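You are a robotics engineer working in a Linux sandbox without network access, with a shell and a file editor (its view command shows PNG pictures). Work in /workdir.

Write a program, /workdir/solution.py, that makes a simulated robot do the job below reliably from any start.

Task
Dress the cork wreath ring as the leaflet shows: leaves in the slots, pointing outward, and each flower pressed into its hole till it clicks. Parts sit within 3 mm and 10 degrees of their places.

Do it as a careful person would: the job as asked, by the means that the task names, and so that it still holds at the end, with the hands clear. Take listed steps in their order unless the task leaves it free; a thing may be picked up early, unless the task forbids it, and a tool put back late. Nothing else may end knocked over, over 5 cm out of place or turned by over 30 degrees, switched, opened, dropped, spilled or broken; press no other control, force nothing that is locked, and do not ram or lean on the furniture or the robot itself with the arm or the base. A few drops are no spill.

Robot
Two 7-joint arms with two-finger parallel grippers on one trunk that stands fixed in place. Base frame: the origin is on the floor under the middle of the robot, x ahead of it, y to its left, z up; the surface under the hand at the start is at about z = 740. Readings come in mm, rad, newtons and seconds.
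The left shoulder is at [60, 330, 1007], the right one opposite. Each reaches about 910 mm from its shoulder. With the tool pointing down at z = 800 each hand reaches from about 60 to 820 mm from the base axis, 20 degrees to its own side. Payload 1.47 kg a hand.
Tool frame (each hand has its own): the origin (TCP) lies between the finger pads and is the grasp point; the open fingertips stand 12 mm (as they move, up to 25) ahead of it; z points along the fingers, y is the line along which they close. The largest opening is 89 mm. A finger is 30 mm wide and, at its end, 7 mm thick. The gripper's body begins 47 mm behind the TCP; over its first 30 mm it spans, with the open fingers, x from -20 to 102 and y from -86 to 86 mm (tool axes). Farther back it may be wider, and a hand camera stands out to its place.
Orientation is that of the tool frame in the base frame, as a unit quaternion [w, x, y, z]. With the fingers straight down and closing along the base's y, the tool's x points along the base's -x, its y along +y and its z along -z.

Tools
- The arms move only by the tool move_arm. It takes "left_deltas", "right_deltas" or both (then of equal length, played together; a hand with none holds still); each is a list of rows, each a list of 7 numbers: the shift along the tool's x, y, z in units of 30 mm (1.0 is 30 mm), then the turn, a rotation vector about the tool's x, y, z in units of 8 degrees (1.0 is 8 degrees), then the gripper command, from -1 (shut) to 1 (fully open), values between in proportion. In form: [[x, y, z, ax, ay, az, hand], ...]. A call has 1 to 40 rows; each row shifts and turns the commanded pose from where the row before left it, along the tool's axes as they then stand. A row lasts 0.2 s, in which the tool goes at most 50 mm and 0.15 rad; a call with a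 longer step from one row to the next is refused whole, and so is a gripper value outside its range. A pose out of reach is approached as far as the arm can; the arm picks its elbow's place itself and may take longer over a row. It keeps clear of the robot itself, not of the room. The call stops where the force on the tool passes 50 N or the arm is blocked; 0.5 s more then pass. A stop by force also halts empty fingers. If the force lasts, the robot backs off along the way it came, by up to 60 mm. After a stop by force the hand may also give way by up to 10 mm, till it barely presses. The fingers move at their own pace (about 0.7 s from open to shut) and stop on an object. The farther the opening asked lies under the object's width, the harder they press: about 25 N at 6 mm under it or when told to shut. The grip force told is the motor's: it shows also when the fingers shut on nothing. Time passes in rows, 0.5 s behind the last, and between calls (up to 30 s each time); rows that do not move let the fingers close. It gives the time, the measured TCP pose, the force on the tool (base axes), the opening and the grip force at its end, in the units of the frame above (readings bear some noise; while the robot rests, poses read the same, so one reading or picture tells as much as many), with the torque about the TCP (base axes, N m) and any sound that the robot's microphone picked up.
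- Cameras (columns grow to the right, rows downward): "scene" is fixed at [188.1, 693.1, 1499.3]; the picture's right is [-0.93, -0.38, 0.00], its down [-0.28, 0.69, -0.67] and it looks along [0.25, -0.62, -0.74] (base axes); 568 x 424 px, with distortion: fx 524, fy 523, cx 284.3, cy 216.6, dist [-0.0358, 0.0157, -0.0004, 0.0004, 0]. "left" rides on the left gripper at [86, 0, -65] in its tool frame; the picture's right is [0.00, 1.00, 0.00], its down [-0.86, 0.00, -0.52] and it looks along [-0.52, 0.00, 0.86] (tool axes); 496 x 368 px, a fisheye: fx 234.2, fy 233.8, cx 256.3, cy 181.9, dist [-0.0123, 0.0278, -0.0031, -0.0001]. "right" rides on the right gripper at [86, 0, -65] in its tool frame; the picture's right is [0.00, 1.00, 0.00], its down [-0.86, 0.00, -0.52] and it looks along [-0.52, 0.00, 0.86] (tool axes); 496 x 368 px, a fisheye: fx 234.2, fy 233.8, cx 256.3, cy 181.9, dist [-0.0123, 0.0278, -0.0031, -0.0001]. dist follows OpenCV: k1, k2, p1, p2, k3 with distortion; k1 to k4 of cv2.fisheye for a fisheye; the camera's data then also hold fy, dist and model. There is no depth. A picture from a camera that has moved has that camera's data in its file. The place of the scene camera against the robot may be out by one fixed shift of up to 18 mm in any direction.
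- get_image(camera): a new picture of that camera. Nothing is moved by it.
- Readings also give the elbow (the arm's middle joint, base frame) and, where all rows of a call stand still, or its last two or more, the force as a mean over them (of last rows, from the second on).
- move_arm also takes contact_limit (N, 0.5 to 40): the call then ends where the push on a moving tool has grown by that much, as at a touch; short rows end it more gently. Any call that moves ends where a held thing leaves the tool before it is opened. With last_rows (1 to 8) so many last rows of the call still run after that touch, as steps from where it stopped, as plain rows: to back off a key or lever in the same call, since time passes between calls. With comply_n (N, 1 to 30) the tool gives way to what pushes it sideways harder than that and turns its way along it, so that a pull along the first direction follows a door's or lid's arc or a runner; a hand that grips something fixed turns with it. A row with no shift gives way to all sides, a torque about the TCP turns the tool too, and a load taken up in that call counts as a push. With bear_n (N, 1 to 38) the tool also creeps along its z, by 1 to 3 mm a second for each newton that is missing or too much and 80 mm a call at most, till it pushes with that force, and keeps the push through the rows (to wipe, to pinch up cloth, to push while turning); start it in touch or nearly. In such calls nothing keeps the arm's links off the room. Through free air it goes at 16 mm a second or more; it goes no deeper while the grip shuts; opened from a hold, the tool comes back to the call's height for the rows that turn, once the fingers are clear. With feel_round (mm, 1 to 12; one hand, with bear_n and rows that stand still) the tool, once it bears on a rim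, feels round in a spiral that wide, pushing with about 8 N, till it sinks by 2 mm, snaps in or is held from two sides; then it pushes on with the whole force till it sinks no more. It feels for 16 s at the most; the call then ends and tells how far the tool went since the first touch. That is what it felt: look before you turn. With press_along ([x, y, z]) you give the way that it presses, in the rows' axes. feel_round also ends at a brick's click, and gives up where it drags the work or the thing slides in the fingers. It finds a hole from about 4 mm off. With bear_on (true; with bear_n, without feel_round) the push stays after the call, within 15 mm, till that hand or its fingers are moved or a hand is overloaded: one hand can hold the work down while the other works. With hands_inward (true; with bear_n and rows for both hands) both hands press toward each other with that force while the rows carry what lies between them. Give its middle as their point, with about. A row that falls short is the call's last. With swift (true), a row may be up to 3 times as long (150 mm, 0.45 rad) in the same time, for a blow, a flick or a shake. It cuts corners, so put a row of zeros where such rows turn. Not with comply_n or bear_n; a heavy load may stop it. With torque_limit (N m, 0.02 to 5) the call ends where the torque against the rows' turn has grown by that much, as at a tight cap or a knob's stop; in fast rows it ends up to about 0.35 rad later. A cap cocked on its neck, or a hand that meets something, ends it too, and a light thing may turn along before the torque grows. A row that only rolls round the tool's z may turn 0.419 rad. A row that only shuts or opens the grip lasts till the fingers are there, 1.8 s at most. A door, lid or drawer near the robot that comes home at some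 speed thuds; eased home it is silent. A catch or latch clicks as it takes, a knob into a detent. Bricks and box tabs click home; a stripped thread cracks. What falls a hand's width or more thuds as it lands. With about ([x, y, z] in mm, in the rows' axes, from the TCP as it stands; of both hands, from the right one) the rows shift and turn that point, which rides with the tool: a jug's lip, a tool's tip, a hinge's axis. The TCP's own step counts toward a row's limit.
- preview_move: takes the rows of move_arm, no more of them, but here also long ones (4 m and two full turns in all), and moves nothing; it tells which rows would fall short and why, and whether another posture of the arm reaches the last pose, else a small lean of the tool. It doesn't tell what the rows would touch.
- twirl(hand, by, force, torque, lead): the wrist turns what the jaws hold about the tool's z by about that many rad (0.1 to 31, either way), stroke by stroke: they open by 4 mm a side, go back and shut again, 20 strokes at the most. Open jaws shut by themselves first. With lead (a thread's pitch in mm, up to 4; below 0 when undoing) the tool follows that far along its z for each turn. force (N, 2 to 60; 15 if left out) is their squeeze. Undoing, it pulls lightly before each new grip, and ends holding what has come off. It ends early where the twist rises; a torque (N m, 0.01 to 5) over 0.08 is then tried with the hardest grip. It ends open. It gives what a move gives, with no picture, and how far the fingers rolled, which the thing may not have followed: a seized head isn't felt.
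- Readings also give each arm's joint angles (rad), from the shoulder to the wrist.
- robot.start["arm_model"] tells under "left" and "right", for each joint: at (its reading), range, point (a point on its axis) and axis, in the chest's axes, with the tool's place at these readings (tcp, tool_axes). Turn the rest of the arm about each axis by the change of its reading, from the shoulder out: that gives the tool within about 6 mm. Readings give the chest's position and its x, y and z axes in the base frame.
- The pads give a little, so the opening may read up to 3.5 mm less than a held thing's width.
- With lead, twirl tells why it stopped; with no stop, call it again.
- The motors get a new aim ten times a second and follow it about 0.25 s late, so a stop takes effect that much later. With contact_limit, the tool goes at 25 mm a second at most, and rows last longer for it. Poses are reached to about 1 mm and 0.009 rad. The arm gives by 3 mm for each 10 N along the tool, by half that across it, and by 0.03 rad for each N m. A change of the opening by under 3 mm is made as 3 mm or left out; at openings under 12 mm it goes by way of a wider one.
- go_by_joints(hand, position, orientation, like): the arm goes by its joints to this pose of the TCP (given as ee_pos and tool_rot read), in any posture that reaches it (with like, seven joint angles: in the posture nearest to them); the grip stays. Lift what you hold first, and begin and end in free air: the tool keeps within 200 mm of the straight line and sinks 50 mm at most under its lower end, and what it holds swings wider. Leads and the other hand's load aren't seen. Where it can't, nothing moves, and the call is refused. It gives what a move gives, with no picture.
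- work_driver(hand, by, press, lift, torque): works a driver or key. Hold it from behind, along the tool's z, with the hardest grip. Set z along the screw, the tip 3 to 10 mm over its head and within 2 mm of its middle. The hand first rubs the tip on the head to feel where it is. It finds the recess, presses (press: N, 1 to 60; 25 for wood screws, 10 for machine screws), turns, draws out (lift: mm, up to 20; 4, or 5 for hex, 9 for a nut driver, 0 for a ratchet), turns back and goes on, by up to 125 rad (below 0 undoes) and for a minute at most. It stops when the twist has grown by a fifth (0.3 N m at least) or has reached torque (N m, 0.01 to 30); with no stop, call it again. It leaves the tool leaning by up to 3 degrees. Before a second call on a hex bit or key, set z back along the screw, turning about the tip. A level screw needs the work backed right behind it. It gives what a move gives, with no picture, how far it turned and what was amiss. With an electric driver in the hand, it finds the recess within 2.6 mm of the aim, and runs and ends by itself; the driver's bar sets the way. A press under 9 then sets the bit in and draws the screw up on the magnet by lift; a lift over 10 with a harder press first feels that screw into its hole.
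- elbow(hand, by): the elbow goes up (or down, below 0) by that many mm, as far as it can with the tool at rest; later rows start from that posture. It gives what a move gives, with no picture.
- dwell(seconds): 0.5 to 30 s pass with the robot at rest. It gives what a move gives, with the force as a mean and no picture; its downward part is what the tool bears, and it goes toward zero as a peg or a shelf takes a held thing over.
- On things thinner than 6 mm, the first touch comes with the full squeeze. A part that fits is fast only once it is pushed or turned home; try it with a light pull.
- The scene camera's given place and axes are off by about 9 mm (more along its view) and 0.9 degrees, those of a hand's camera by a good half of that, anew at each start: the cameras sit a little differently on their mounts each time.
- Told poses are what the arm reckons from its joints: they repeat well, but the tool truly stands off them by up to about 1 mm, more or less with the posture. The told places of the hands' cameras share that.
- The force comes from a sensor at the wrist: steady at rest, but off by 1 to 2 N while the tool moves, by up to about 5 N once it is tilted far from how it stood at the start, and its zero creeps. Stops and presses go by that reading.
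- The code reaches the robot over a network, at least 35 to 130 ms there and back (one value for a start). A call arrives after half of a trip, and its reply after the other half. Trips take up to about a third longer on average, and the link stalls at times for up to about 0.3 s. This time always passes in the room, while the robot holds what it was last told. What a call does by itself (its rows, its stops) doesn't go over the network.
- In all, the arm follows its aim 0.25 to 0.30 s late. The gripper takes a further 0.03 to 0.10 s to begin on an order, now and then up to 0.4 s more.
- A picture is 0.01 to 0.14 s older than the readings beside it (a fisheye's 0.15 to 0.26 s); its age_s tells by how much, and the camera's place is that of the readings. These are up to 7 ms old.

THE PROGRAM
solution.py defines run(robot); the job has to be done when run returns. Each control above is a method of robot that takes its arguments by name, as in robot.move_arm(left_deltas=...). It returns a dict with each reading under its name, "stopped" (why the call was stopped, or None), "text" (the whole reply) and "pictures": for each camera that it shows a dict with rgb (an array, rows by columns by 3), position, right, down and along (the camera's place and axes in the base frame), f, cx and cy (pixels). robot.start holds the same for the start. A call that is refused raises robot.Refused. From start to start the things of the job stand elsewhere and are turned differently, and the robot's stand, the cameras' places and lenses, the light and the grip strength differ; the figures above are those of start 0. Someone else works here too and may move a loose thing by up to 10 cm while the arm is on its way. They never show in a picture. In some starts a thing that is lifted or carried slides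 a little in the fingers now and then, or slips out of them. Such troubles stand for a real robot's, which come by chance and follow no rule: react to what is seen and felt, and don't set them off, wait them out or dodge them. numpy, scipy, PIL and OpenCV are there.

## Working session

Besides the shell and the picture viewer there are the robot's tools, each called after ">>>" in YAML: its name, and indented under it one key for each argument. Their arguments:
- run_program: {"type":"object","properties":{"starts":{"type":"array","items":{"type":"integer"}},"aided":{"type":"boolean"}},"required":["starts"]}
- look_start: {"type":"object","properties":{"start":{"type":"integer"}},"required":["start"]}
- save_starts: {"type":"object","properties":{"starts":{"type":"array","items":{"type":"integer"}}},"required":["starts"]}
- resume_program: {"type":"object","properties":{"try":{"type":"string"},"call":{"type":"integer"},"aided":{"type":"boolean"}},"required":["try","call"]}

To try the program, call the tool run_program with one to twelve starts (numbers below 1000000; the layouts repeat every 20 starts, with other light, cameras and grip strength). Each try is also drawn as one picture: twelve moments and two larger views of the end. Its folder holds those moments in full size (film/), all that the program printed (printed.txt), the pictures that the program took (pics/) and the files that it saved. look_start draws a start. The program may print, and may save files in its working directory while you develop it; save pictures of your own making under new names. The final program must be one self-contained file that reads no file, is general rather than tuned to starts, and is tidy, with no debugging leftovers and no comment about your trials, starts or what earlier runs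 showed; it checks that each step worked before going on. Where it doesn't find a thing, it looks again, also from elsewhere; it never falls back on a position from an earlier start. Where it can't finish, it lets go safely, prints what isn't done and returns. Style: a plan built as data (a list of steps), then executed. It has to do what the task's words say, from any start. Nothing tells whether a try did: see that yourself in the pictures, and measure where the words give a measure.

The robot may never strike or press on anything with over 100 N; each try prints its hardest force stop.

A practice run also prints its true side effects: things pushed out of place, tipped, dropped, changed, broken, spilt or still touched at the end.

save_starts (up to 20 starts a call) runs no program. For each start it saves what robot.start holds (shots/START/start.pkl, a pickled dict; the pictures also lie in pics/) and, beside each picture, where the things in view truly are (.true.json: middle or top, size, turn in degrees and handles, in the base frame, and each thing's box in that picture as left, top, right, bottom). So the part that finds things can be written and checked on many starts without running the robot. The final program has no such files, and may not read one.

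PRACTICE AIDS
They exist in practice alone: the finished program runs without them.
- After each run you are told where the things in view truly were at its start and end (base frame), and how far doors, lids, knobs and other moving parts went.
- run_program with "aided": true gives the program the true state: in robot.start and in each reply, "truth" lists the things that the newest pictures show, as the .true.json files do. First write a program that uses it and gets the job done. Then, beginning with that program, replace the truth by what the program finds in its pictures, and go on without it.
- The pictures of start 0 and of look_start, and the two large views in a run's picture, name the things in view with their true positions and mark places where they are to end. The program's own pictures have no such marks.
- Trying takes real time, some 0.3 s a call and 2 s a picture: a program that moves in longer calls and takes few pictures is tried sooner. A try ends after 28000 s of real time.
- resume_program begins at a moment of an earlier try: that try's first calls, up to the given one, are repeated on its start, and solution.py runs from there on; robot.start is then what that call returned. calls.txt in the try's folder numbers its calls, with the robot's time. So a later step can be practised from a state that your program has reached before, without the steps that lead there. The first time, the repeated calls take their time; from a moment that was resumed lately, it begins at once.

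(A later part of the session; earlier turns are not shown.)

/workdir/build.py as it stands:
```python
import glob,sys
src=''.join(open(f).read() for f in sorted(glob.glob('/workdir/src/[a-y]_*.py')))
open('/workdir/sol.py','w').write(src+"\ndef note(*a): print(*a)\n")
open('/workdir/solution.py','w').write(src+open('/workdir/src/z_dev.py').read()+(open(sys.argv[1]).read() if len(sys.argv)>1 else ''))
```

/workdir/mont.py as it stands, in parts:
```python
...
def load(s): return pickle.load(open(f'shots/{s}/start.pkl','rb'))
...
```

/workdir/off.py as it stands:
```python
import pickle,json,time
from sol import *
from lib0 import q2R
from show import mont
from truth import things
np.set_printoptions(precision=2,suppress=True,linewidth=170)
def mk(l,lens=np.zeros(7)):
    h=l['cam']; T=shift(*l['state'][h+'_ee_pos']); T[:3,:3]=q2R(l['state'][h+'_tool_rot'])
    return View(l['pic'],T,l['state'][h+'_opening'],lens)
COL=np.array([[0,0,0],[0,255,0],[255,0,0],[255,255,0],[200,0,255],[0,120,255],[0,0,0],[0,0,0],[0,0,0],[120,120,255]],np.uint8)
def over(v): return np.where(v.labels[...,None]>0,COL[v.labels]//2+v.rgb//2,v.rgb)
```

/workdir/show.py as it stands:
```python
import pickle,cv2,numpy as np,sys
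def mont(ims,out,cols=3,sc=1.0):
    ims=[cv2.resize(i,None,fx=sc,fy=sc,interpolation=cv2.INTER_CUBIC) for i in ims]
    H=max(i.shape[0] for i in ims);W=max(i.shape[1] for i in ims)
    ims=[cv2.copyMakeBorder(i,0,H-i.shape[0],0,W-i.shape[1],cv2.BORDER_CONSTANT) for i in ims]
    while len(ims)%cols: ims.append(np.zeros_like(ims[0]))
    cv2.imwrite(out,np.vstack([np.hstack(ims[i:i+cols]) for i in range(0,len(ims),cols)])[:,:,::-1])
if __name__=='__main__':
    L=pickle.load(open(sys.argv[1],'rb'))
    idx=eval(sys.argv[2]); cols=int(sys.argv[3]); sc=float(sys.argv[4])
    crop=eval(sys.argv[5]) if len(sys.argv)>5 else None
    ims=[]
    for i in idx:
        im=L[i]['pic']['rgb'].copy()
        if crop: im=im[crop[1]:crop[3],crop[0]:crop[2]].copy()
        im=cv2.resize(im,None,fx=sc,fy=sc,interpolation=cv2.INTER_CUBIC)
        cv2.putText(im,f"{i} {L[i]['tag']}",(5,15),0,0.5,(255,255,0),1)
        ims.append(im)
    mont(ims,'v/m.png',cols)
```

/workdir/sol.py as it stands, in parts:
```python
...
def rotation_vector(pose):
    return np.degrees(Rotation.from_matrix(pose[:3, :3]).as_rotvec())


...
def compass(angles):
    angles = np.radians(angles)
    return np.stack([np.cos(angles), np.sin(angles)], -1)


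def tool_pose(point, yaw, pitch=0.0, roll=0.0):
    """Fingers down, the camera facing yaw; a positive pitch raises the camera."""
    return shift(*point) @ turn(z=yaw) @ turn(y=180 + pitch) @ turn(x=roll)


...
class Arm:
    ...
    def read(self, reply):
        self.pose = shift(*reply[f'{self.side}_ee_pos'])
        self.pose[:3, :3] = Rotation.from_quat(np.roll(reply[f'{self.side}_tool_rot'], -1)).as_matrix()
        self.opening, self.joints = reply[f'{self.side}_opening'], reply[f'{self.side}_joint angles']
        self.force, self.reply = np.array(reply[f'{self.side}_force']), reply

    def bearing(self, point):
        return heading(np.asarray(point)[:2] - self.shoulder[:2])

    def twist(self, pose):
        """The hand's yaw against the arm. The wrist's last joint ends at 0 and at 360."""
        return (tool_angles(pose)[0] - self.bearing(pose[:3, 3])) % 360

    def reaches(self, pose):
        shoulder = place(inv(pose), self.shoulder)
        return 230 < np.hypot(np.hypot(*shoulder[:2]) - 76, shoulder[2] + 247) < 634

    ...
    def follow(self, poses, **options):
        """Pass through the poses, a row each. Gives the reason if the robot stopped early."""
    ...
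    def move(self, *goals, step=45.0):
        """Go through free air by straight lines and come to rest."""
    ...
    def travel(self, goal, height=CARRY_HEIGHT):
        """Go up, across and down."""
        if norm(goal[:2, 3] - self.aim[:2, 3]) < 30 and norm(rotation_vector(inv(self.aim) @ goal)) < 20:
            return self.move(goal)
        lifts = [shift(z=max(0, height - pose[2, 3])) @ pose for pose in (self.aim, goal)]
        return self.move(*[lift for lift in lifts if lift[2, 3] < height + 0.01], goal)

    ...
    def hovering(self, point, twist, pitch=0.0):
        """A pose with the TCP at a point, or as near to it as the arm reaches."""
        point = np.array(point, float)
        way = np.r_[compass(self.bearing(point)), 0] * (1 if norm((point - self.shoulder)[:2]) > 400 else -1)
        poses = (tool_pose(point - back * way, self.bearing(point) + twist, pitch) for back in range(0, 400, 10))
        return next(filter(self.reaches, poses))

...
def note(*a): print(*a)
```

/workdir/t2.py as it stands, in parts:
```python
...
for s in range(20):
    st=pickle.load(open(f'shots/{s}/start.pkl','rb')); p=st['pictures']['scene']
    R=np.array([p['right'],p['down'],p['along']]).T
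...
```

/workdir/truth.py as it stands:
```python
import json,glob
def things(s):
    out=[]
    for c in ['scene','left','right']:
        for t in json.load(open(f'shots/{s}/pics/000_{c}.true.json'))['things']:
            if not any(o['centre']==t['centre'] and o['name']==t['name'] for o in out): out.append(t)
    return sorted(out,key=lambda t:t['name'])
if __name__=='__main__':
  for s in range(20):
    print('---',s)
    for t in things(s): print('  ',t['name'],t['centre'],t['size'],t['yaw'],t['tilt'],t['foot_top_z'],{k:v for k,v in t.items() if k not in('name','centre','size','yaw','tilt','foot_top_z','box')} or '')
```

>>> run_program:
  starts: [8]
  aided: true

```text
start 8: the program crashed; ended at 64 s after 30 calls; force stops 0; side effects: none; picture: runs/010_start8/film.png
truly, at the start (base frame, mm): cork wreath ring middle [458.0, 58.0, 757.0], turned 9.0 degrees; leaf pick middle [320.0, 434.0, 759.0], turned -91.0 degrees; leaf pick middle [318.0, 327.0, 759.0], turned -91.0 degrees; leaf pick middle [507.0, 525.0, 747.0], turned -2.0 degrees; leaf pick middle [361.0, 523.0, 747.0], turned -20.0 degrees; leaf pick middle [440.0, 432.0, 759.0], turned -91.0 degrees; leaf pick middle [438.0, 325.0, 759.0], turned -91.0 degrees; leaf pick middle [500.0, 431.0, 759.0], turned -91.0 degrees; leaf pick middle [498.0, 324.0, 759.0], turned -91.0 degrees; paper rose middle [360.0, -357.0, 765.0], turned 21.0 degrees; paper poppy middle [499.0, -167.0, 769.0], turned -55.0 degrees; paper dahlia middle [520.0, -408.0, 765.0], turned -80.0 degrees; paper poppy middle [255.0, -298.0, 765.0], turned 111.0 degrees; paper rose middle [350.0, -153.0, 769.0], turned 65.0 degrees; paper dahlia middle [417.0, -234.0, 769.0], turned 105.0 degrees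; paper poppy middle [485.0, -316.0, 769.0], turned 145.0 degrees
truly, at the end (base frame, mm): cork wreath ring middle [458.0, 58.0, 757.0], turned 9.0 degrees; leaf pick middle [320.0, 434.0, 759.0], turned -91.0 degrees; leaf pick middle [318.0, 327.0, 759.0], turned -91.0 degrees; leaf pick middle [507.0, 525.0, 747.0], turned -2.0 degrees; leaf pick middle [361.0, 523.0, 747.0], turned -20.0 degrees; leaf pick middle [440.0, 432.0, 759.0], turned -91.0 degrees; leaf pick middle [438.0, 325.0, 759.0], turned -91.0 degrees; leaf pick middle [500.0, 431.0, 759.0], turned -91.0 degrees; leaf pick middle [498.0, 324.0, 759.0], turned -91.0 degrees; paper rose middle [360.0, -357.0, 765.0], turned 21.0 degrees; paper poppy middle [499.0, -167.0, 769.0], turned -55.0 degrees; paper dahlia middle [520.0, -408.0, 765.0], turned -80.0 degrees; paper poppy middle [255.0, -298.0, 765.0], turned 111.0 degrees; paper rose middle [350.0, -153.0, 769.0], turned 65.0 degrees; paper dahlia middle [417.0, -234.0, 769.0], turned 105.0 degrees; paper poppy middle [485.0, -316.0, 769.0], turned 145.0 degrees
Traceback (most recent call last):
  File "solution.py", line 985, in run
    job.get_ready()
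    ~~~~~~~~~~~~~^^
  File "solution.py", line 815, in get_ready
    self.survey()
    ~~~~~~~~~~~^^
  File "solution.py", line 859, in survey
    views += [arm.look_from(arm.hovering((x, arm.sign * y, 1060), 180 + arm.sign * twist, pitch))
              ~~~~~~~~~~~~~^^^^^^^^^^^^^^^^^^^^^^^^^^^^^^^^^^^^^^^^^^^^^^^^^^^^^^^^^^^^^^^^^^^^^^
  File "solution.py", line 677, in look_from
    self.travel(pose)
    ~~~~~~~~~~~^^^^^^
  File "solution.py", line 658, in travel
    return self.move(*[lift for lift in lifts if lift[2, 3] < height + 0.01], goal)
           ~~~~~~~~~^^^^^^^^^^^^^^^^^^^^^^^^^^^^^^^^^^^^^^^^^^^^^^^^^^^^^^^^^^^^^^^
  File "solution.py", line 651, in move
    raise Trouble(f'the {self.side} arm did not get through: {stopped}')
<run_path>.Trouble: the right arm did not get through: stopped in row 6 (right hand): the arm was blocked (forearm on something outside); the commanded pose is now the measured one
```

```bash
cd /workdir; cat runs/010_start8/log.txt runs/010_start8/stops.txt; cut -c1-220 runs/010_start8/calls.txt | tail -32; ls runs/010_start8 runs/010_start8/film
```

```text
31s p5 calib left [0.6 2.0 1.0 -0.7 0.2 0.5 0.0] 0.16 (17 16 16 16 14) [457.2 56.7] -80.78
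54s p11 calib right [-0.1 2.7 9.2 -0.2 0.4 0.2 0.0] 0.14 (17 17 16 16 15) [457.1 57.8] -80.59
64s stopped in row 6 (right hand): the arm was blocked (forearm on something outside); the commanded pose is now the measured one | ['the right forearm leant on something, up to 60 N', 'hardest press of base, trunk or arm so far: 60 N', 'stops so far: 1']
1 6.0 s move_arm
2 12.2 s move_arm
3 16.8 s move_arm
4 16.8 s get_image
5 19.7 s move_arm
6 19.7 s get_image
7 22.5 s move_arm
8 22.6 s get_image
9 25.4 s move_arm
10 25.4 s get_image
11 28.2 s move_arm
12 28.2 s get_image
13 31.1 s move_arm
14 31.1 s get_image
15 35.8 s move_arm
16 39.4 s move_arm
17 39.4 s get_image
18 42.2 s move_arm
19 42.3 s get_image
20 45.1 s move_arm
21 45.1 s get_image
22 47.9 s move_arm
23 48.0 s get_image
24 50.8 s move_arm
25 50.9 s get_image
26 53.7 s move_arm
27 53.7 s get_image
28 61.2 s move_arm
29 61.3 s get_image
30 64.4 s move_arm
runs/010_start8:
calls.txt
film
film.png
log.txt
pics
printed.txt
solution.py
stops.txt
views

runs/010_start8/film:
00_0s.png
01_6s.png
02_12s.png
03_20s.png
04_25s.png
05_31s.png
06_31s.png
07_39s.png
08_45s.png
09_51s.png
10_61s.png
11_64s.png
```

View /workdir/runs/010_start8/film.png

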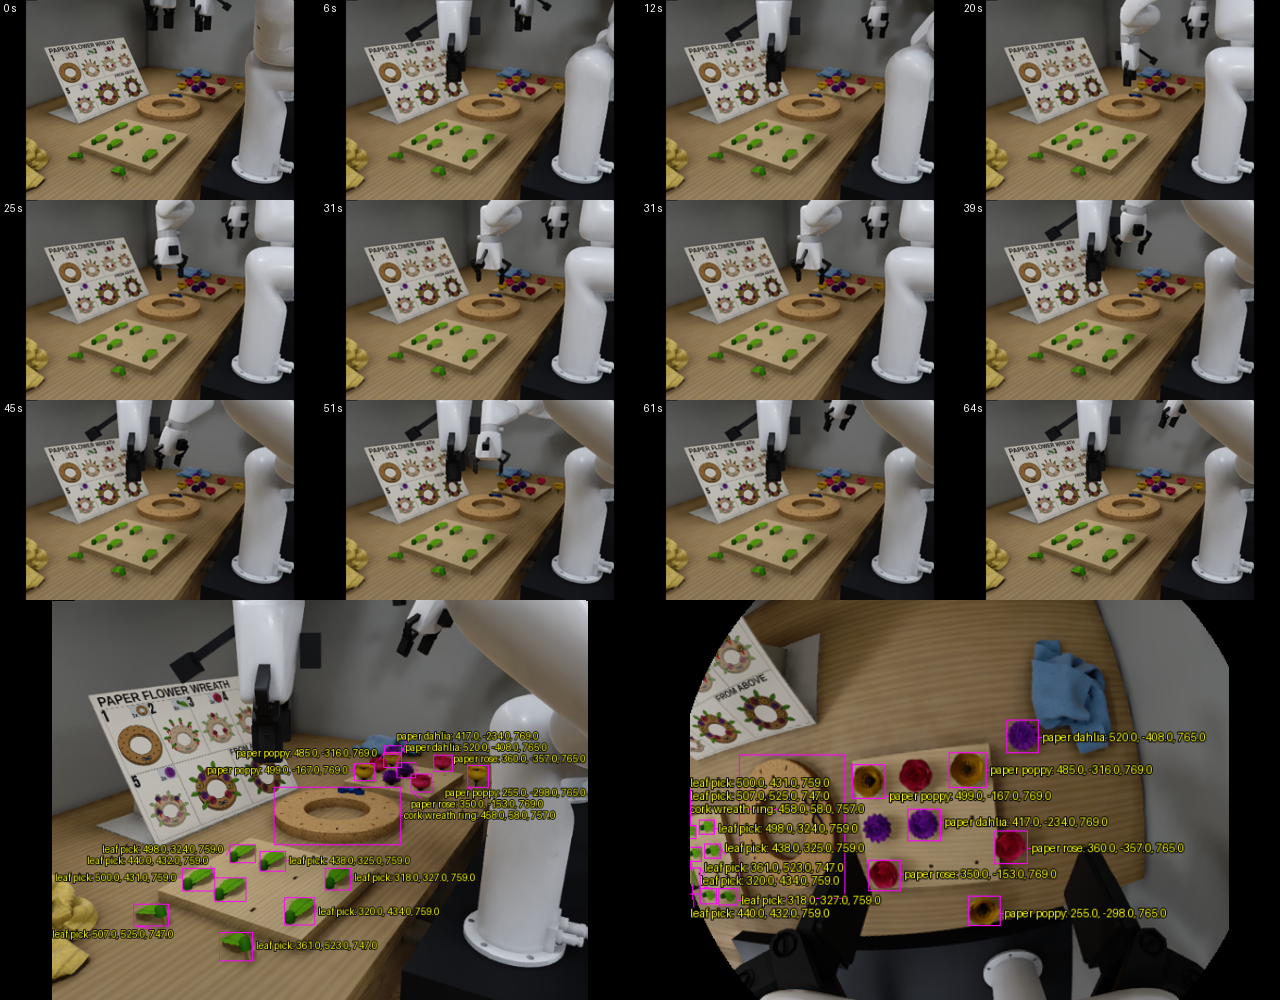

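```bash
cd /workdir; python3 -c "
import cv2,numpy as np
from show import mont
ims=[cv2.imread(f'shots/{s}/pics/000_scene.png')[:,:,::-1] for s in range(20)]
ims=[cv2.putText(i.copy(),str(s),(5,40),0,1.4,(255,255,0),3) for s,i in enumerate(ims)]
mont(ims,'v/m.png',5,0.55)
"; cat kin.py; ls runs/010_start8/pics
```

```text
import numpy as np
from scipy.spatial.transform import Rotation as Rot
def rod(a,t):
    K=np.array([[0,-a[2],a[1]],[a[2],0,-a[0]],[-a[1],a[0],0]]); return np.eye(3)+np.sin(t)*K+(1-np.cos(t))*K@K
class Kin:
    def __init__(s,start,h):
        m=start['arm_model'][h]; C=np.array(start['chest axes']).T; c=np.array(start['chest position'])
        s.at=np.array(m['at']); s.lim=np.array(m['range']); s.pt=np.array(m['point'])@C.T+c
        s.ax=np.array(m['axis'])@C.T; s.ax/=np.linalg.norm(s.ax,axis=1)[:,None]
        s.tcp=C@m['tcp']+c; s.R=C@np.array(m['tool_axes']).T
    def fk(s,q):
        R=np.eye(3);t=np.zeros(3);P=[];A=[]
        for i in range(7):
            P.append(R@s.pt[i]+t);A.append(R@s.ax[i])
            r=rod(s.ax[i],q[i]-s.at[i]); t=t+R@(s.pt[i]-r@s.pt[i]); R=R@r
        return R@s.tcp+t,R@s.R,np.array(P),np.array(A)
    def ik(s,p,R,q0,it=60):
        q=np.array(q0,float)
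        for k in range(it):
            pp,RR,P,A=s.fk(q)
            e=np.r_[(p-pp)/300,Rot.from_matrix(R@RR.T).as_rotvec()]
            if np.linalg.norm(e)<1e-3: return q,True
            J=np.vstack([np.cross(A,pp-P).T/300,A.T])
            d=J.T@np.linalg.solve(J@J.T+1e-3*np.eye(6),e)
            d*=min(1,0.3/np.abs(d).max())
            q=np.clip(q+d,s.lim[:,0]+.03,s.lim[:,1]-.03)
        return q,False
000_left.json
000_left.png
000_right.json
000_right.png
000_scene.json
000_scene.png
006_left.json
006_left.png
009_left.json
009_left.png
011_left.json
011_left.png
014_left.json
014_left.png
016_left.json
016_left.png
019_left.json
019_left.png
023_right.json
023_right.png
025_right.json
025_right.png
028_right.json
028_right.png
030_right.json
030_right.png
033_right.json
033_right.png
035_right.json
035_right.png
038_right.json
038_right.png
```

View /workdir/v/m.png

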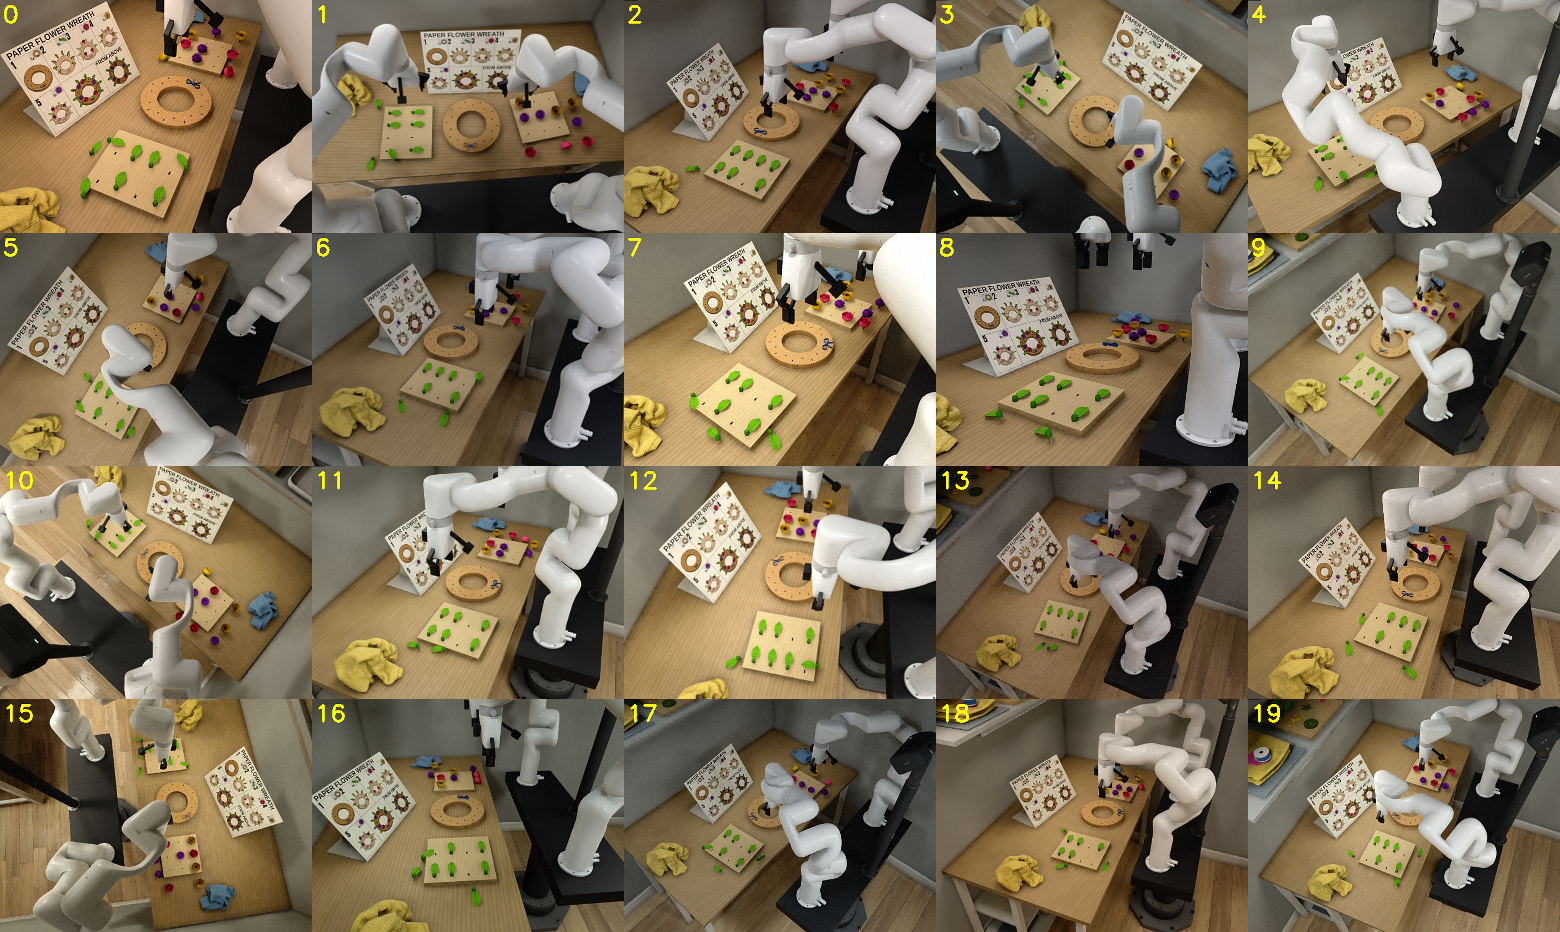

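```bash
cd /workdir; cat > tail1.py <<'EOF'

def run(robot):
    s=robot.start
    def pr(tag,r): print(tag, 'tcp',r['right_ee_pos'],'q',np.round(r['right_joint angles'],2).tolist(),'elbow',r['right_elbow'], r.get('stopped'), round(r['time_s'],1))
    pr('at stop',s)
    print('left', np.round(s['left_joint angles'],2).tolist(), s['left_elbow'])
    r=robot.elbow(hand='right',by=300); pr('elbow',r); print([l for l in r['text'].split('\n') if not l.startswith(('left','right','chest'))])
    r=robot.elbow(hand='right',by=300); pr('elbow',r); print([l for l in r['text'].split('\n') if not l.startswith(('left','right','chest'))])
    class R: 
        start=dict(r); 
        move_arm=robot.move_arm; get_image=robot.get_image
    import pickle
    R.start['arm_model']=pickle.load(open('/workdir/shots/8/start.pkl','rb'))['arm_model']
    a=Arm(R,'right')
    for p,tw,pi in (((440,-300,950),180,0),((440,-300,950),100,0),((440,-300,950),260,0),((440,-100,900),260,-20),((440,-100,900),180,20),((440,-300,950),180,0)):
        a.travel(a.hovering(p,tw,pi)); pr(str((p,tw,pi)),a.reply)
EOF
python3 build.py tail1.py
```

```text
(no output)
```

>>> resume_program:
  try: "010_start8"
  call: 30
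  aided: true

```text
start 8: the program ran to its end; ended at 84 s after 8 calls; force stops 0; side effects: none; picture: runs/011_start8/film.png
truly, at the start (base frame, mm): cork wreath ring middle [458.0, 58.0, 757.0], turned 9.0 degrees; leaf pick middle [320.0, 434.0, 759.0], turned -91.0 degrees; leaf pick middle [318.0, 327.0, 759.0], turned -91.0 degrees; leaf pick middle [507.0, 525.0, 747.0], turned -2.0 degrees; leaf pick middle [361.0, 523.0, 747.0], turned -20.0 degrees; leaf pick middle [440.0, 432.0, 759.0], turned -91.0 degrees; leaf pick middle [438.0, 325.0, 759.0], turned -91.0 degrees; leaf pick middle [500.0, 431.0, 759.0], turned -91.0 degrees; leaf pick middle [498.0, 324.0, 759.0], turned -91.0 degrees; paper rose middle [360.0, -357.0, 765.0], turned 21.0 degrees; paper poppy middle [499.0, -167.0, 769.0], turned -55.0 degrees; paper dahlia middle [520.0, -408.0, 765.0], turned -80.0 degrees; paper poppy middle [255.0, -298.0, 765.0], turned 111.0 degrees; paper rose middle [350.0, -153.0, 769.0], turned 65.0 degrees; paper dahlia middle [417.0, -234.0, 769.0], turned 105.0 degrees; paper poppy middle [485.0, -316.0, 769.0], turned 145.0 degrees
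truly, at the end (base frame, mm): cork wreath ring middle [458.0, 58.0, 757.0], turned 9.0 degrees; leaf pick middle [320.0, 434.0, 759.0], turned -91.0 degrees; leaf pick middle [318.0, 327.0, 759.0], turned -91.0 degrees; leaf pick middle [507.0, 525.0, 747.0], turned -2.0 degrees; leaf pick middle [361.0, 523.0, 747.0], turned -20.0 degrees; leaf pick middle [440.0, 432.0, 759.0], turned -91.0 degrees; leaf pick middle [438.0, 325.0, 759.0], turned -91.0 degrees; leaf pick middle [500.0, 431.0, 759.0], turned -91.0 degrees; leaf pick middle [498.0, 324.0, 759.0], turned -91.0 degrees; paper rose middle [360.0, -357.0, 765.0], turned 21.0 degrees; paper poppy middle [499.0, -167.0, 769.0], turned -55.0 degrees; paper dahlia middle [520.0, -408.0, 765.0], turned -80.0 degrees; paper poppy middle [255.0, -298.0, 765.0], turned 111.0 degrees; paper rose middle [350.0, -153.0, 769.0], turned 65.0 degrees; paper dahlia middle [417.0, -234.0, 769.0], turned 105.0 degrees; paper poppy middle [485.0, -316.0, 769.0], turned 145.0 degrees
at stop tcp [437.0, -306.8, 1062.9] q [-2.02, 0.94, 2.47, 2.44, -0.88, 1.27, 0.96] elbow [-2.0, -536.1, 1211.9] stopped in row 6 (right hand): the arm was blocked (forearm on something outside); the commanded pose is now the measured one 64.4
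left [0.94, -1.24, -0.87, 2.4, -0.82, 1.75, 0.86] [-65.1, 568.1, 1134.1]
elbow tcp [437.5, -306.9, 1062.6] q [-2.91, 0.68, 3.06, 2.5, -0.25, 0.92, 0.46] elbow [-78.0, -366.8, 1268.0] None 66.0
['time_s: 66.0', 'hardest press of base, trunk or arm so far: 60 N', 'stops so far: 1']
elbow tcp [437.4, -306.9, 1062.6] q [-2.91, 0.68, 3.06, 2.5, -0.25, 0.92, 0.46] elbow [-78.0, -366.8, 1268.0] None 66.9
['time_s: 66.9', 'hardest press of base, trunk or arm so far: 60 N', 'stops so far: 1']
((440, -300, 950), 180, 0) tcp [440.0, -300.7, 949.9] q [-2.4, 0.34, 2.53, 2.38, -0.22, 1.06, 0.18] elbow [37.0, -392.1, 1297.0] None 68.6
((440, -300, 950), 100, 0) tcp [440.4, -300.5, 949.8] q [-2.43, 0.34, 2.55, 2.37, -0.22, 1.06, 1.58] elbow [37.1, -389.2, 1298.0] None 71.6
((440, -300, 950), 260, 0) tcp [440.4, -300.9, 949.7] q [-1.89, 0.59, 2.11, 2.35, -0.54, 1.18, -0.95] elbow [59.2, -476.8, 1266.0] None 76.6
((440, -100, 900), 260, -20) tcp [439.9, -99.8, 898.8] q [-1.46, -0.15, 2.13, 2.16, -0.25, 1.02, -1.13] elbow [96.9, -255.0, 1293.1] None 78.7
((440, -100, 900), 180, 20) tcp [440.4, -100.0, 899.5] q [-1.8, 0.26, 2.31, 2.56, -0.41, 0.43, 0.3] elbow [88.9, -377.1, 1299.1] None 81.9
((440, -300, 950), 180, 0) tcp [439.5, -299.9, 950.1] q [-2.09, 0.45, 2.26, 2.36, -0.39, 1.11, 0.32] elbow [47.0, -434.1, 1285.9] None 83.9
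```

```bash
cd /workdir; cat > t11.py <<'EOF'
from off import *
ims=[]
for s in range(20):
    st=pickle.load(open(f'shots/{s}/start.pkl','rb'))
    p=st['pictures']['scene']
    X,Y=np.meshgrid(np.arange(1300,0,-5.),np.arange(100,-1000,-5.),indexing='ij')
    P=np.dstack([X,Y,np.full(X.shape,740.)])
    R=np.array([p['right'],p['down'],p['along']]).T
    L=(P-p['position'])@R
    uv=(L[...,:2]/L[...,2:]*p['f']+[p['cx'],p['cy']]).astype(np.float32)
    im=cv2.remap(p['rgb'],uv,None,cv2.INTER_LINEAR)
    im=np.clip(im*(120/np.median(im[im>0])),0,255).astype(np.uint8) if s in(8,13,17) else im
    for y in (-500,-600,-700,-800): cv2.line(im,((100-y)//5,0),((100-y)//5,260),(0,255,255) if y==-600 else (0,120,120),1)
    cv2.putText(im,str(s),(3,20),0,.7,(255,255,0),2)
    ims.append(im)
    T=things(s)
    print(s,'min y',min(t['centre'][1] for t in T if 'paper' in t['name']), 'ring',[t['centre'][:2] for t in T if 'ring' in t['name']],'q',np.round(st['right_joint angles'],1),np.round(st['left_joint angles'],1),st['right_elbow'],st['right_ee_pos'])
mont(ims,'v/m.png',7,1)
print(st['arm_model']['right']['range'])
EOF
python3 t11.py; head -20 runs/008_start1/calls.txt
```

```text
0 min y -518.0 ring [[405.0, -29.0]] q [ 1.6 -0.8 -1.   2.2 -0.7  1.5 -2.4] [ 0.6 -0.2  0.1  2.   0.   1.4 -2.5] [103.0, -522.0, 1230.0] [438.5, -262.6, 1024.0]
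1 min y -466.0 ring [[413.0, 34.0]] q [ 0.9 -0.2 -0.4  2.1 -0.1  1.2 -2.6] [ 1.3 -0.4 -0.9  2.1 -0.4  1.3 -2.7] [75.0, -345.9, 1304.1] [440.9, -138.8, 990.3]
2 min y -358.0 ring [[574.0, 136.0]] q [ 0.7 -0.2 -0.   2.  -0.   1.3 -2.5] [-1.1 -0.6  1.   2.3  0.5  1.3  2.8] [52.1, -340.1, 1304.0] [384.9, -71.7, 1054.2]
3 min y -509.0 ring [[456.0, -20.0]] q [ 1.4 -0.5 -0.9  2.2 -0.4  1.3 -2.4] [ 0.7 -0.3 -0.3  2.2 -0.1  1.3 -2.7] [85.0, -438.0, 1283.0] [425.6, -181.3, 1020.4]
4 min y -394.0 ring [[480.0, 85.0]] q [ 1.5 -0.3 -0.9  2.  -0.3  1.3 -2.5] [ 2.  -0.9 -1.4  1.7 -0.9  1.6 -2.6] [93.0, -399.1, 1294.9] [438.2, -149.0, 1038.3]
5 min y -469.0 ring [[464.0, 18.0]] q [ 1.4 -0.6 -0.8  2.2 -0.4  1.3 -2.4] [ 0.7 -0.2 -0.2  2.2 -0.1  1.2 -2.7] [74.9, -465.0, 1271.9] [414.0, -205.8, 1016.4]
6 min y -517.0 ring [[645.0, 19.0]] q [ 1.4 -0.5 -0.9  2.2 -0.4  1.3 -2.4] [ 0.7 -0.3 -0.3  2.1 -0.1  1.3 -2.7] [85.0, -435.9, 1284.0] [426.5, -179.8, 1022.9]
7 min y -419.0 ring [[567.0, 56.0]] q [ 1.5 -0.4 -0.9  2.2 -0.3  1.2 -2.5] [ 1.2 -0.5 -0.8  2.1 -0.3  1.5 -2.7] [93.1, -408.1, 1292.1] [434.9, -157.4, 999.7]
8 min y -408.0 ring [[458.0, 58.0]] q [ 0.8 -0.3 -0.2  2.1 -0.1  1.4 -2.5] [ 1.4 -0.9 -0.8  2.1 -0.6  1.7 -2.3] [45.2, -361.0, 1303.0] [379.6, -95.6, 1061.3]
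9 min y -411.0 ring [[523.0, 90.0]] q [ 0.9 -0.2 -0.4  2.1 -0.1  1.2 -2.6] [ 0.6 -0.4 -0.3  2.2 -0.1  1.3 -2.7] [76.9, -344.1, 1304.1] [444.2, -129.9, 1016.4]
10 min y -467.0 ring [[511.0, 22.0]] q [ 1.  -0.4 -0.4  2.  -0.1  1.5 -2.4] [ 1.3 -0.4 -0.9  2.1 -0.3  1.3 -2.7] [42.9, -395.8, 1297.1] [370.7, -125.4, 1092.7]
11 min y -343.0 ring [[454.0, 134.0]] q [ 0.7 -0.2  0.   1.9  0.   1.4 -2.5] [-0.8 -0.3  0.4  2.   0.1  1.4  2.7] [54.0, -333.1, 1305.0] [386.0, -66.5, 1089.7]
12 min y -503.0 ring [[563.0, -22.0]] q [-1.1  0.6  1.6  1.8 -0.6  1.4 -2.5] [ 0.6 -0.2 -0.3  2.2 -0.1  1.1 -2.8] [191.0, -452.1, 1245.1] [547.2, -217.5, 991.1]
13 min y -515.0 ring [[531.0, -52.0]] q [ 1.3 -0.7 -0.8  2.2 -0.5  1.5 -2.4] [ 0.7 -0.2 -0.2  2.1 -0.   1.2 -2.6] [58.0, -490.9, 1256.9] [398.1, -236.5, 1048.0]
14 min y -355.0 ring [[439.0, 124.0]] q [ 0.5 -0.   0.1  2.   0.   1.2 -2.6] [-1.  -0.5  0.8  2.2  0.4  1.3  2.8] [104.0, -301.9, 1300.0] [457.7, -70.8, 994.4]
15 min y -568.0 ring [[536.0, -79.0]] q [ 1.3 -0.7 -0.7  2.2 -0.5  1.5 -2.4] [ 0.5 -0.   0.1  1.9  0.   1.3 -2.6] [51.0, -498.1, 1252.9] [391.1, -247.0, 1060.7]
16 min y -511.0 ring [[491.0, -34.0]] q [ 1.3 -0.7 -0.7  2.1 -0.5  1.6 -2.4] [ 0.9 -0.3 -0.3  2.  -0.1  1.4 -2.4] [50.1, -500.1, 1250.9] [387.6, -253.4, 1087.1]
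17 min y -395.0 ring [[580.0, 50.0]] q [ 1.4 -0.5 -0.8  2.1 -0.4  1.4 -2.4] [ 0.7 -0.3 -0.2  2.2 -0.1  1.2 -2.7] [81.0, -451.9, 1278.1] [420.5, -194.2, 1055.1]
18 min y -419.0 ring [[464.0, 45.0]] q [ 1.4 -0.4 -0.9  2.1 -0.3  1.3 -2.5] [ 0.6 -0.6 -0.3  2.2 -0.2  1.5 -2.8] [91.0, -411.0, 1292.0] [435.0, -158.9, 1021.1]
19 min y -462.0 ring [[454.0, 4.0]] q [ 1.5 -0.4 -0.9  2.2 -0.3  1.2 -2.5] [ 1.3 -0.3 -1.   2.  -0.3  1.3 -2.7] [92.2, -409.0, 1292.1] [434.8, -157.9, 1001.2]
[[-3.05433, 3.05433], [-2.02458, 2.05949], [-3.05433, 3.05433], [-0.05236, 3.15905], [-3.05433, 3.05433], [-1.65806, 3.10669], [-3.05433, 3.05433]]
1 7.1 s go_by_joints
2 8.2 s dwell
3 8.4 s get_image
4 16.0 s go_by_joints
5 17.1 s dwell
6 17.3 s get_image
7 24.4 s go_by_joints
8 31.7 s go_by_joints
9 32.8 s dwell
10 32.9 s get_image
11 40.5 s go_by_joints
12 41.6 s dwell
13 41.8 s get_image
14 43.8 s go_by_joints
15 44.9 s dwell
16 45.0 s get_image
17 47.2 s go_by_joints
18 48.3 s dwell
19 48.4 s get_image
20 50.9 s go_by_joints
```

View /workdir/v/m.png

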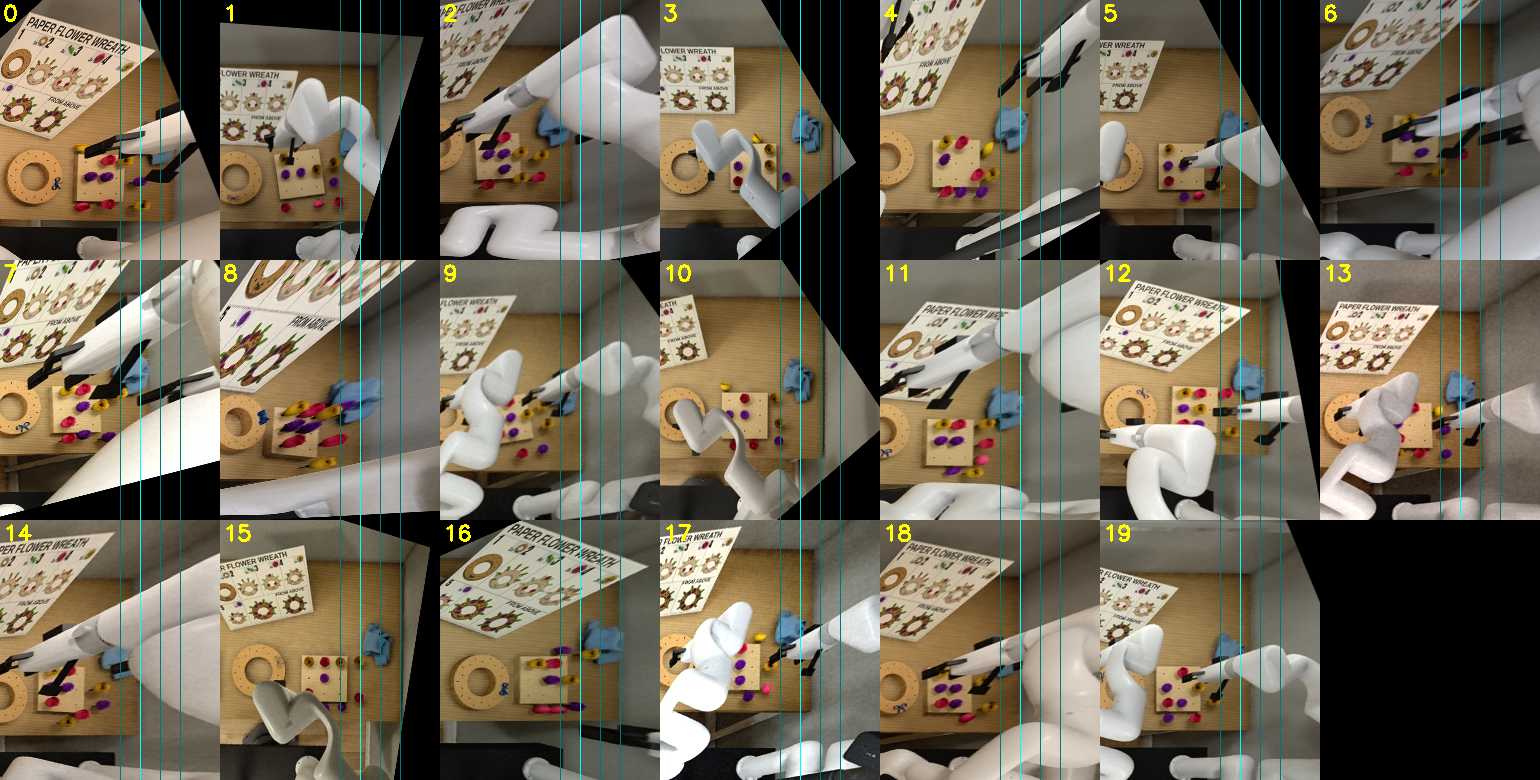

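```bash
cd /workdir
cat > tail1.py <<'EOF'

def run(robot):
    L,R=Arm(robot,'left'),Arm(robot,'right')
    L.move(L.hovering((350,480,1050),120))
    def go(a,T,tag):
        like=[-a.sign*np.radians(a.bearing(T[:3,3])),0,0,2,0,1.2,a.sign*np.radians(np.clip(a.twist(T)-180,-170,170))]
        t0=a.reply['time_s']
        try: r=robot.go_by_joints(hand=a.side,position=T[:3,3].tolist(),orientation=np.roll(Rotation.from_matrix(T[:3,:3]).as_quat(),1).tolist(),like=like)
        except robot.Refused as e: note(tag,'REFUSED',str(e)); return
        a.read(r); e1=(inv(T)@a.pose)[:3,3]; t1=r['time_s']
        a.aim=T; a.follow([T]); a.aim=T
        el=np.array(r[a.side+'_elbow']); b=compass(a.bearing(T[:3,3])+90)
        note(tag,'q',np.array(a.joints),'side',float((el-a.shoulder)[:2]@b),'ez',el[2],'dt',t1-t0,e1,(inv(T)@a.pose)[:3,3],rotation_vector(inv(T)@a.pose),r['stopped'])
    go(L,L.hovering((330,480,1000),180),'parkL')
    go(R,R.hovering((330,-350,1000),180),'parkR')
    for p,tw,pi in (((440,-200,900),180,0),((440,-200,900),5,0),((440,-200,900),355,0),((440,-200,900),270,-20),((440,-200,900),270,40),((440,-200,900),180,40),((440,-200,900),200,60),((440,-200,900),180,80),((440,-200,900),120,80),((440,-200,900),60,40),((440,-200,900),10,40),
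          ((540,100,880),20,0),((540,100,880),358,0),((540,100,880),100,-20),((260,-300,880),100,-20),((260,-300,880),180,-20),((230,-300,880),30,0)):
        T=tool_pose(p,R.bearing(p)+tw,pi)
        go(R,T,str((p,tw,pi,bool(R.reaches(T)))))
EOF
python3 build.py tail1.py
```

```text
(no output)
```

>>> run_program:
  starts: [15]
  aided: true

```text
start 15: the program ran to its end; ended at 80 s after 38 calls; force stops 0; side effects: none; picture: runs/012_start15/film.png
truly, at the start (base frame, mm): cork wreath ring middle [536.0, -79.0, 757.0], turned 24.0 degrees; leaf pick middle [415.0, 300.0, 759.0], turned -90.0 degrees; leaf pick middle [330.0, 153.0, 751.0], turned -109.0 degrees; leaf pick middle [355.0, 381.0, 747.0], turned 150.0 degrees; leaf pick middle [355.0, 273.0, 747.0], turned -122.0 degrees; leaf pick middle [535.0, 300.0, 759.0], turned -90.0 degrees; leaf pick middle [535.0, 193.0, 759.0], turned -90.0 degrees; leaf pick middle [595.0, 300.0, 759.0], turned -90.0 degrees; leaf pick middle [624.0, 160.0, 754.0], turned 146.0 degrees; paper rose middle [414.0, -568.0, 765.0], turned 139.0 degrees; paper poppy middle [580.0, -325.0, 769.0], turned -50.0 degrees; paper dahlia middle [372.0, -489.0, 756.0], turned 125.0 degrees; paper poppy middle [588.0, -565.0, 765.0], turned -4.0 degrees; paper rose middle [430.0, -325.0, 769.0], turned 70.0 degrees; paper dahlia middle [505.0, -400.0, 769.0], turned 110.0 degrees; paper poppy middle [580.0, -475.0, 769.0], turned 150.0 degrees
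truly, at the end (base frame, mm): cork wreath ring middle [536.0, -79.0, 757.0], turned 24.0 degrees; leaf pick middle [415.0, 300.0, 759.0], turned -90.0 degrees; leaf pick middle [330.0, 153.0, 751.0], turned -109.0 degrees; leaf pick middle [355.0, 381.0, 747.0], turned 150.0 degrees; leaf pick middle [355.0, 273.0, 747.0], turned -122.0 degrees; leaf pick middle [535.0, 300.0, 759.0], turned -90.0 degrees; leaf pick middle [535.0, 193.0, 759.0], turned -90.0 degrees; leaf pick middle [595.0, 300.0, 759.0], turned -90.0 degrees; leaf pick middle [624.0, 160.0, 754.0], turned 146.0 degrees; paper rose middle [414.0, -568.0, 765.0], turned 139.0 degrees; paper poppy middle [580.0, -325.0, 769.0], turned -50.0 degrees; paper dahlia middle [372.0, -489.0, 756.0], turned 125.0 degrees; paper poppy middle [588.0, -565.0, 765.0], turned -4.0 degrees; paper rose middle [430.0, -325.0, 769.0], turned 70.0 degrees; paper dahlia middle [505.0, -400.0, 769.0], turned 110.0 degrees; paper poppy middle [580.0, -475.0, 769.0], turned 150.0 degrees
```

```bash
cd /workdir; cat runs/012_start15/log.txt; cat runs/012_start15/stops.txt
```

```text
8s p-1 parkL q [-0.5 -0.6 -0.0 2.5 -0.0 1.2 0.0] side 3.19 ez 1281.00 dt 2.10 [-0.1 -0.0 0.4] [0.1 0.3 0.2] [-0.1 -0.0 -0.0] None
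12s p-1 parkR q [-0.1 -0.7 -0.0 2.6 -0.0 1.3 0.0] side -0.78 ez 1259.90 dt 11.00 [0.1 0.2 0.0] [0.2 -0.0 0.1] [0.0 0.1 -0.0] None
14s p-1 ((440, -200, 900), 180, 0, True) q [0.3 -0.1 0.0 2.4 0.0 0.9 -0.0] side 0.67 ez 1304.00 dt 1.50 [0.3 -0.9 0.3] [-0.0 0.1 -0.2] [0.0 0.0 0.1] None
19s p-1 ((440, -200, 900), 5, 0, True) q [0.0 -0.1 0.3 2.4 0.1 0.9 3.0] side 12.80 ez 1304.10 dt 4.10 [-0.1 0.2 -0.2] [-0.1 0.1 -0.3] [-0.0 0.1 -0.1] None
27s p-1 ((440, -200, 900), 355, 0, True) q [0.7 -0.1 -0.4 2.4 -0.1 0.9 -3.0] side -15.31 ez 1303.90 dt 7.50 [0.4 0.4 -0.1] [0.4 0.4 -0.2] [-0.2 -0.1 -0.0] None
31s p-1 ((440, -200, 900), 270, -20, True) q [0.2 -0.1 0.3 2.4 -0.4 1.0 -1.2] side 11.19 ez 1303.90 dt 2.80 [0.3 -0.3 0.2] [0.1 -0.2 -0.0] [0.1 0.1 -0.1] None
34s p-1 ((440, -200, 900), 270, 40, True) q [0.0 0.0 -0.0 2.3 0.7 1.2 -2.3] side -20.12 ez 1297.60 dt 2.00 [-0.0 -0.1 0.2] [-0.1 -0.0 -0.1] [0.1 -0.1 -0.0] None
38s p-1 ((440, -200, 900), 180, 40, False) q [0.5 -0.3 0.0 2.9 0.6 -0.2 -0.4] side -5.08 ez 1301.00 dt 2.90 [-0.2 -0.5 0.1] [-0.4 -0.3 0.3] [-0.1 -0.1 -0.4] None
41s p-1 ((440, -200, 900), 200, 60, False) q [1.5 -0.8 -1.5 3.1 -0.0 -0.6 -0.9] side -209.37 ez 1216.90 dt 2.50 [0.2 -0.2 -0.1] [0.2 -0.2 -0.1] [-0.0 0.1 0.1] None
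41s p-1 ((440, -200, 900), 180, 80, False) REFUSED it found no way there; nothing moved
47s p-1 ((440, -200, 900), 120, 80, True) q [1.1 0.2 -0.1 2.5 -1.4 1.4 2.7] side 62.84 ez 1286.90 dt 5.10 [-0.1 -0.6 -0.5] [0.0 0.4 0.2] [-0.1 0.1 -0.1] None
50s p-1 ((440, -200, 900), 60, 40, True) q [0.8 0.2 -0.2 2.0 -0.4 1.4 2.5] side 43.51 ez 1279.90 dt 1.80 [0.4 -0.2 0.4] [0.4 -0.2 0.2] [0.0 0.0 0.2] None
52s p-1 ((440, -200, 900), 10, 40, True) q [0.7 0.4 -0.3 1.7 0.0 1.7 2.9] side 38.29 ez 1251.10 dt 1.40 [-0.0 -0.3 0.7] [0.0 -0.5 0.5] [0.0 -0.2 -0.1] None
56s p-1 ((540, 100, 880), 20, 0, True) q [0.9 0.7 -0.3 1.3 0.2 1.1 2.7] side 31.64 ez 1198.10 dt 2.20 [0.3 -0.7 -0.3] [-0.4 0.7 -0.3] [0.0 0.0 0.0] None
63s p-1 ((540, 100, 880), 358, 0, True) q [0.3 0.8 0.7 1.3 -0.5 1.2 -2.8] side -71.61 ez 1182.90 dt 7.00 [-0.2 -0.1 -0.1] [-0.3 -0.3 -0.3] [0.1 0.1 -0.0] None
70s p-1 ((540, 100, 880), 100, -20, True) q [0.4 0.8 0.3 1.2 0.1 1.3 1.3] side -57.01 ez 1175.90 dt 5.40 [-0.1 0.3 1.0] [0.0 0.2 0.3] [0.0 0.0 -0.1] None
73s p-1 ((260, -300, 880), 100, -20, False) q [-0.6 -0.9 0.5 2.9 0.6 1.3 0.6] side 151.30 ez 1233.90 dt 2.70 [-0.3 0.6 0.5] [-0.6 0.1 0.3] [-0.1 0.2 0.0] None
76s p-1 ((260, -300, 880), 180, -20, True) q [0.1 -0.5 0.0 2.8 0.0 1.3 0.0] side 0.04 ez 1287.00 dt 1.70 [-0.3 -0.1 0.4] [-0.6 -0.2 0.4] [0.0 -0.2 0.1] None
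80s p-1 ((230, -300, 880), 30, 0, False) q [-0.1 -1.2 0.3 3.1 0.3 1.3 2.4] side 76.91 ez 1156.10 dt 3.50 [-0.6 0.2 -0.5] [0.0 0.1 0.0] [-0.1 -0.0 0.0] Nonecat: runs/012_start15/stops.txt: No such file or directory
```

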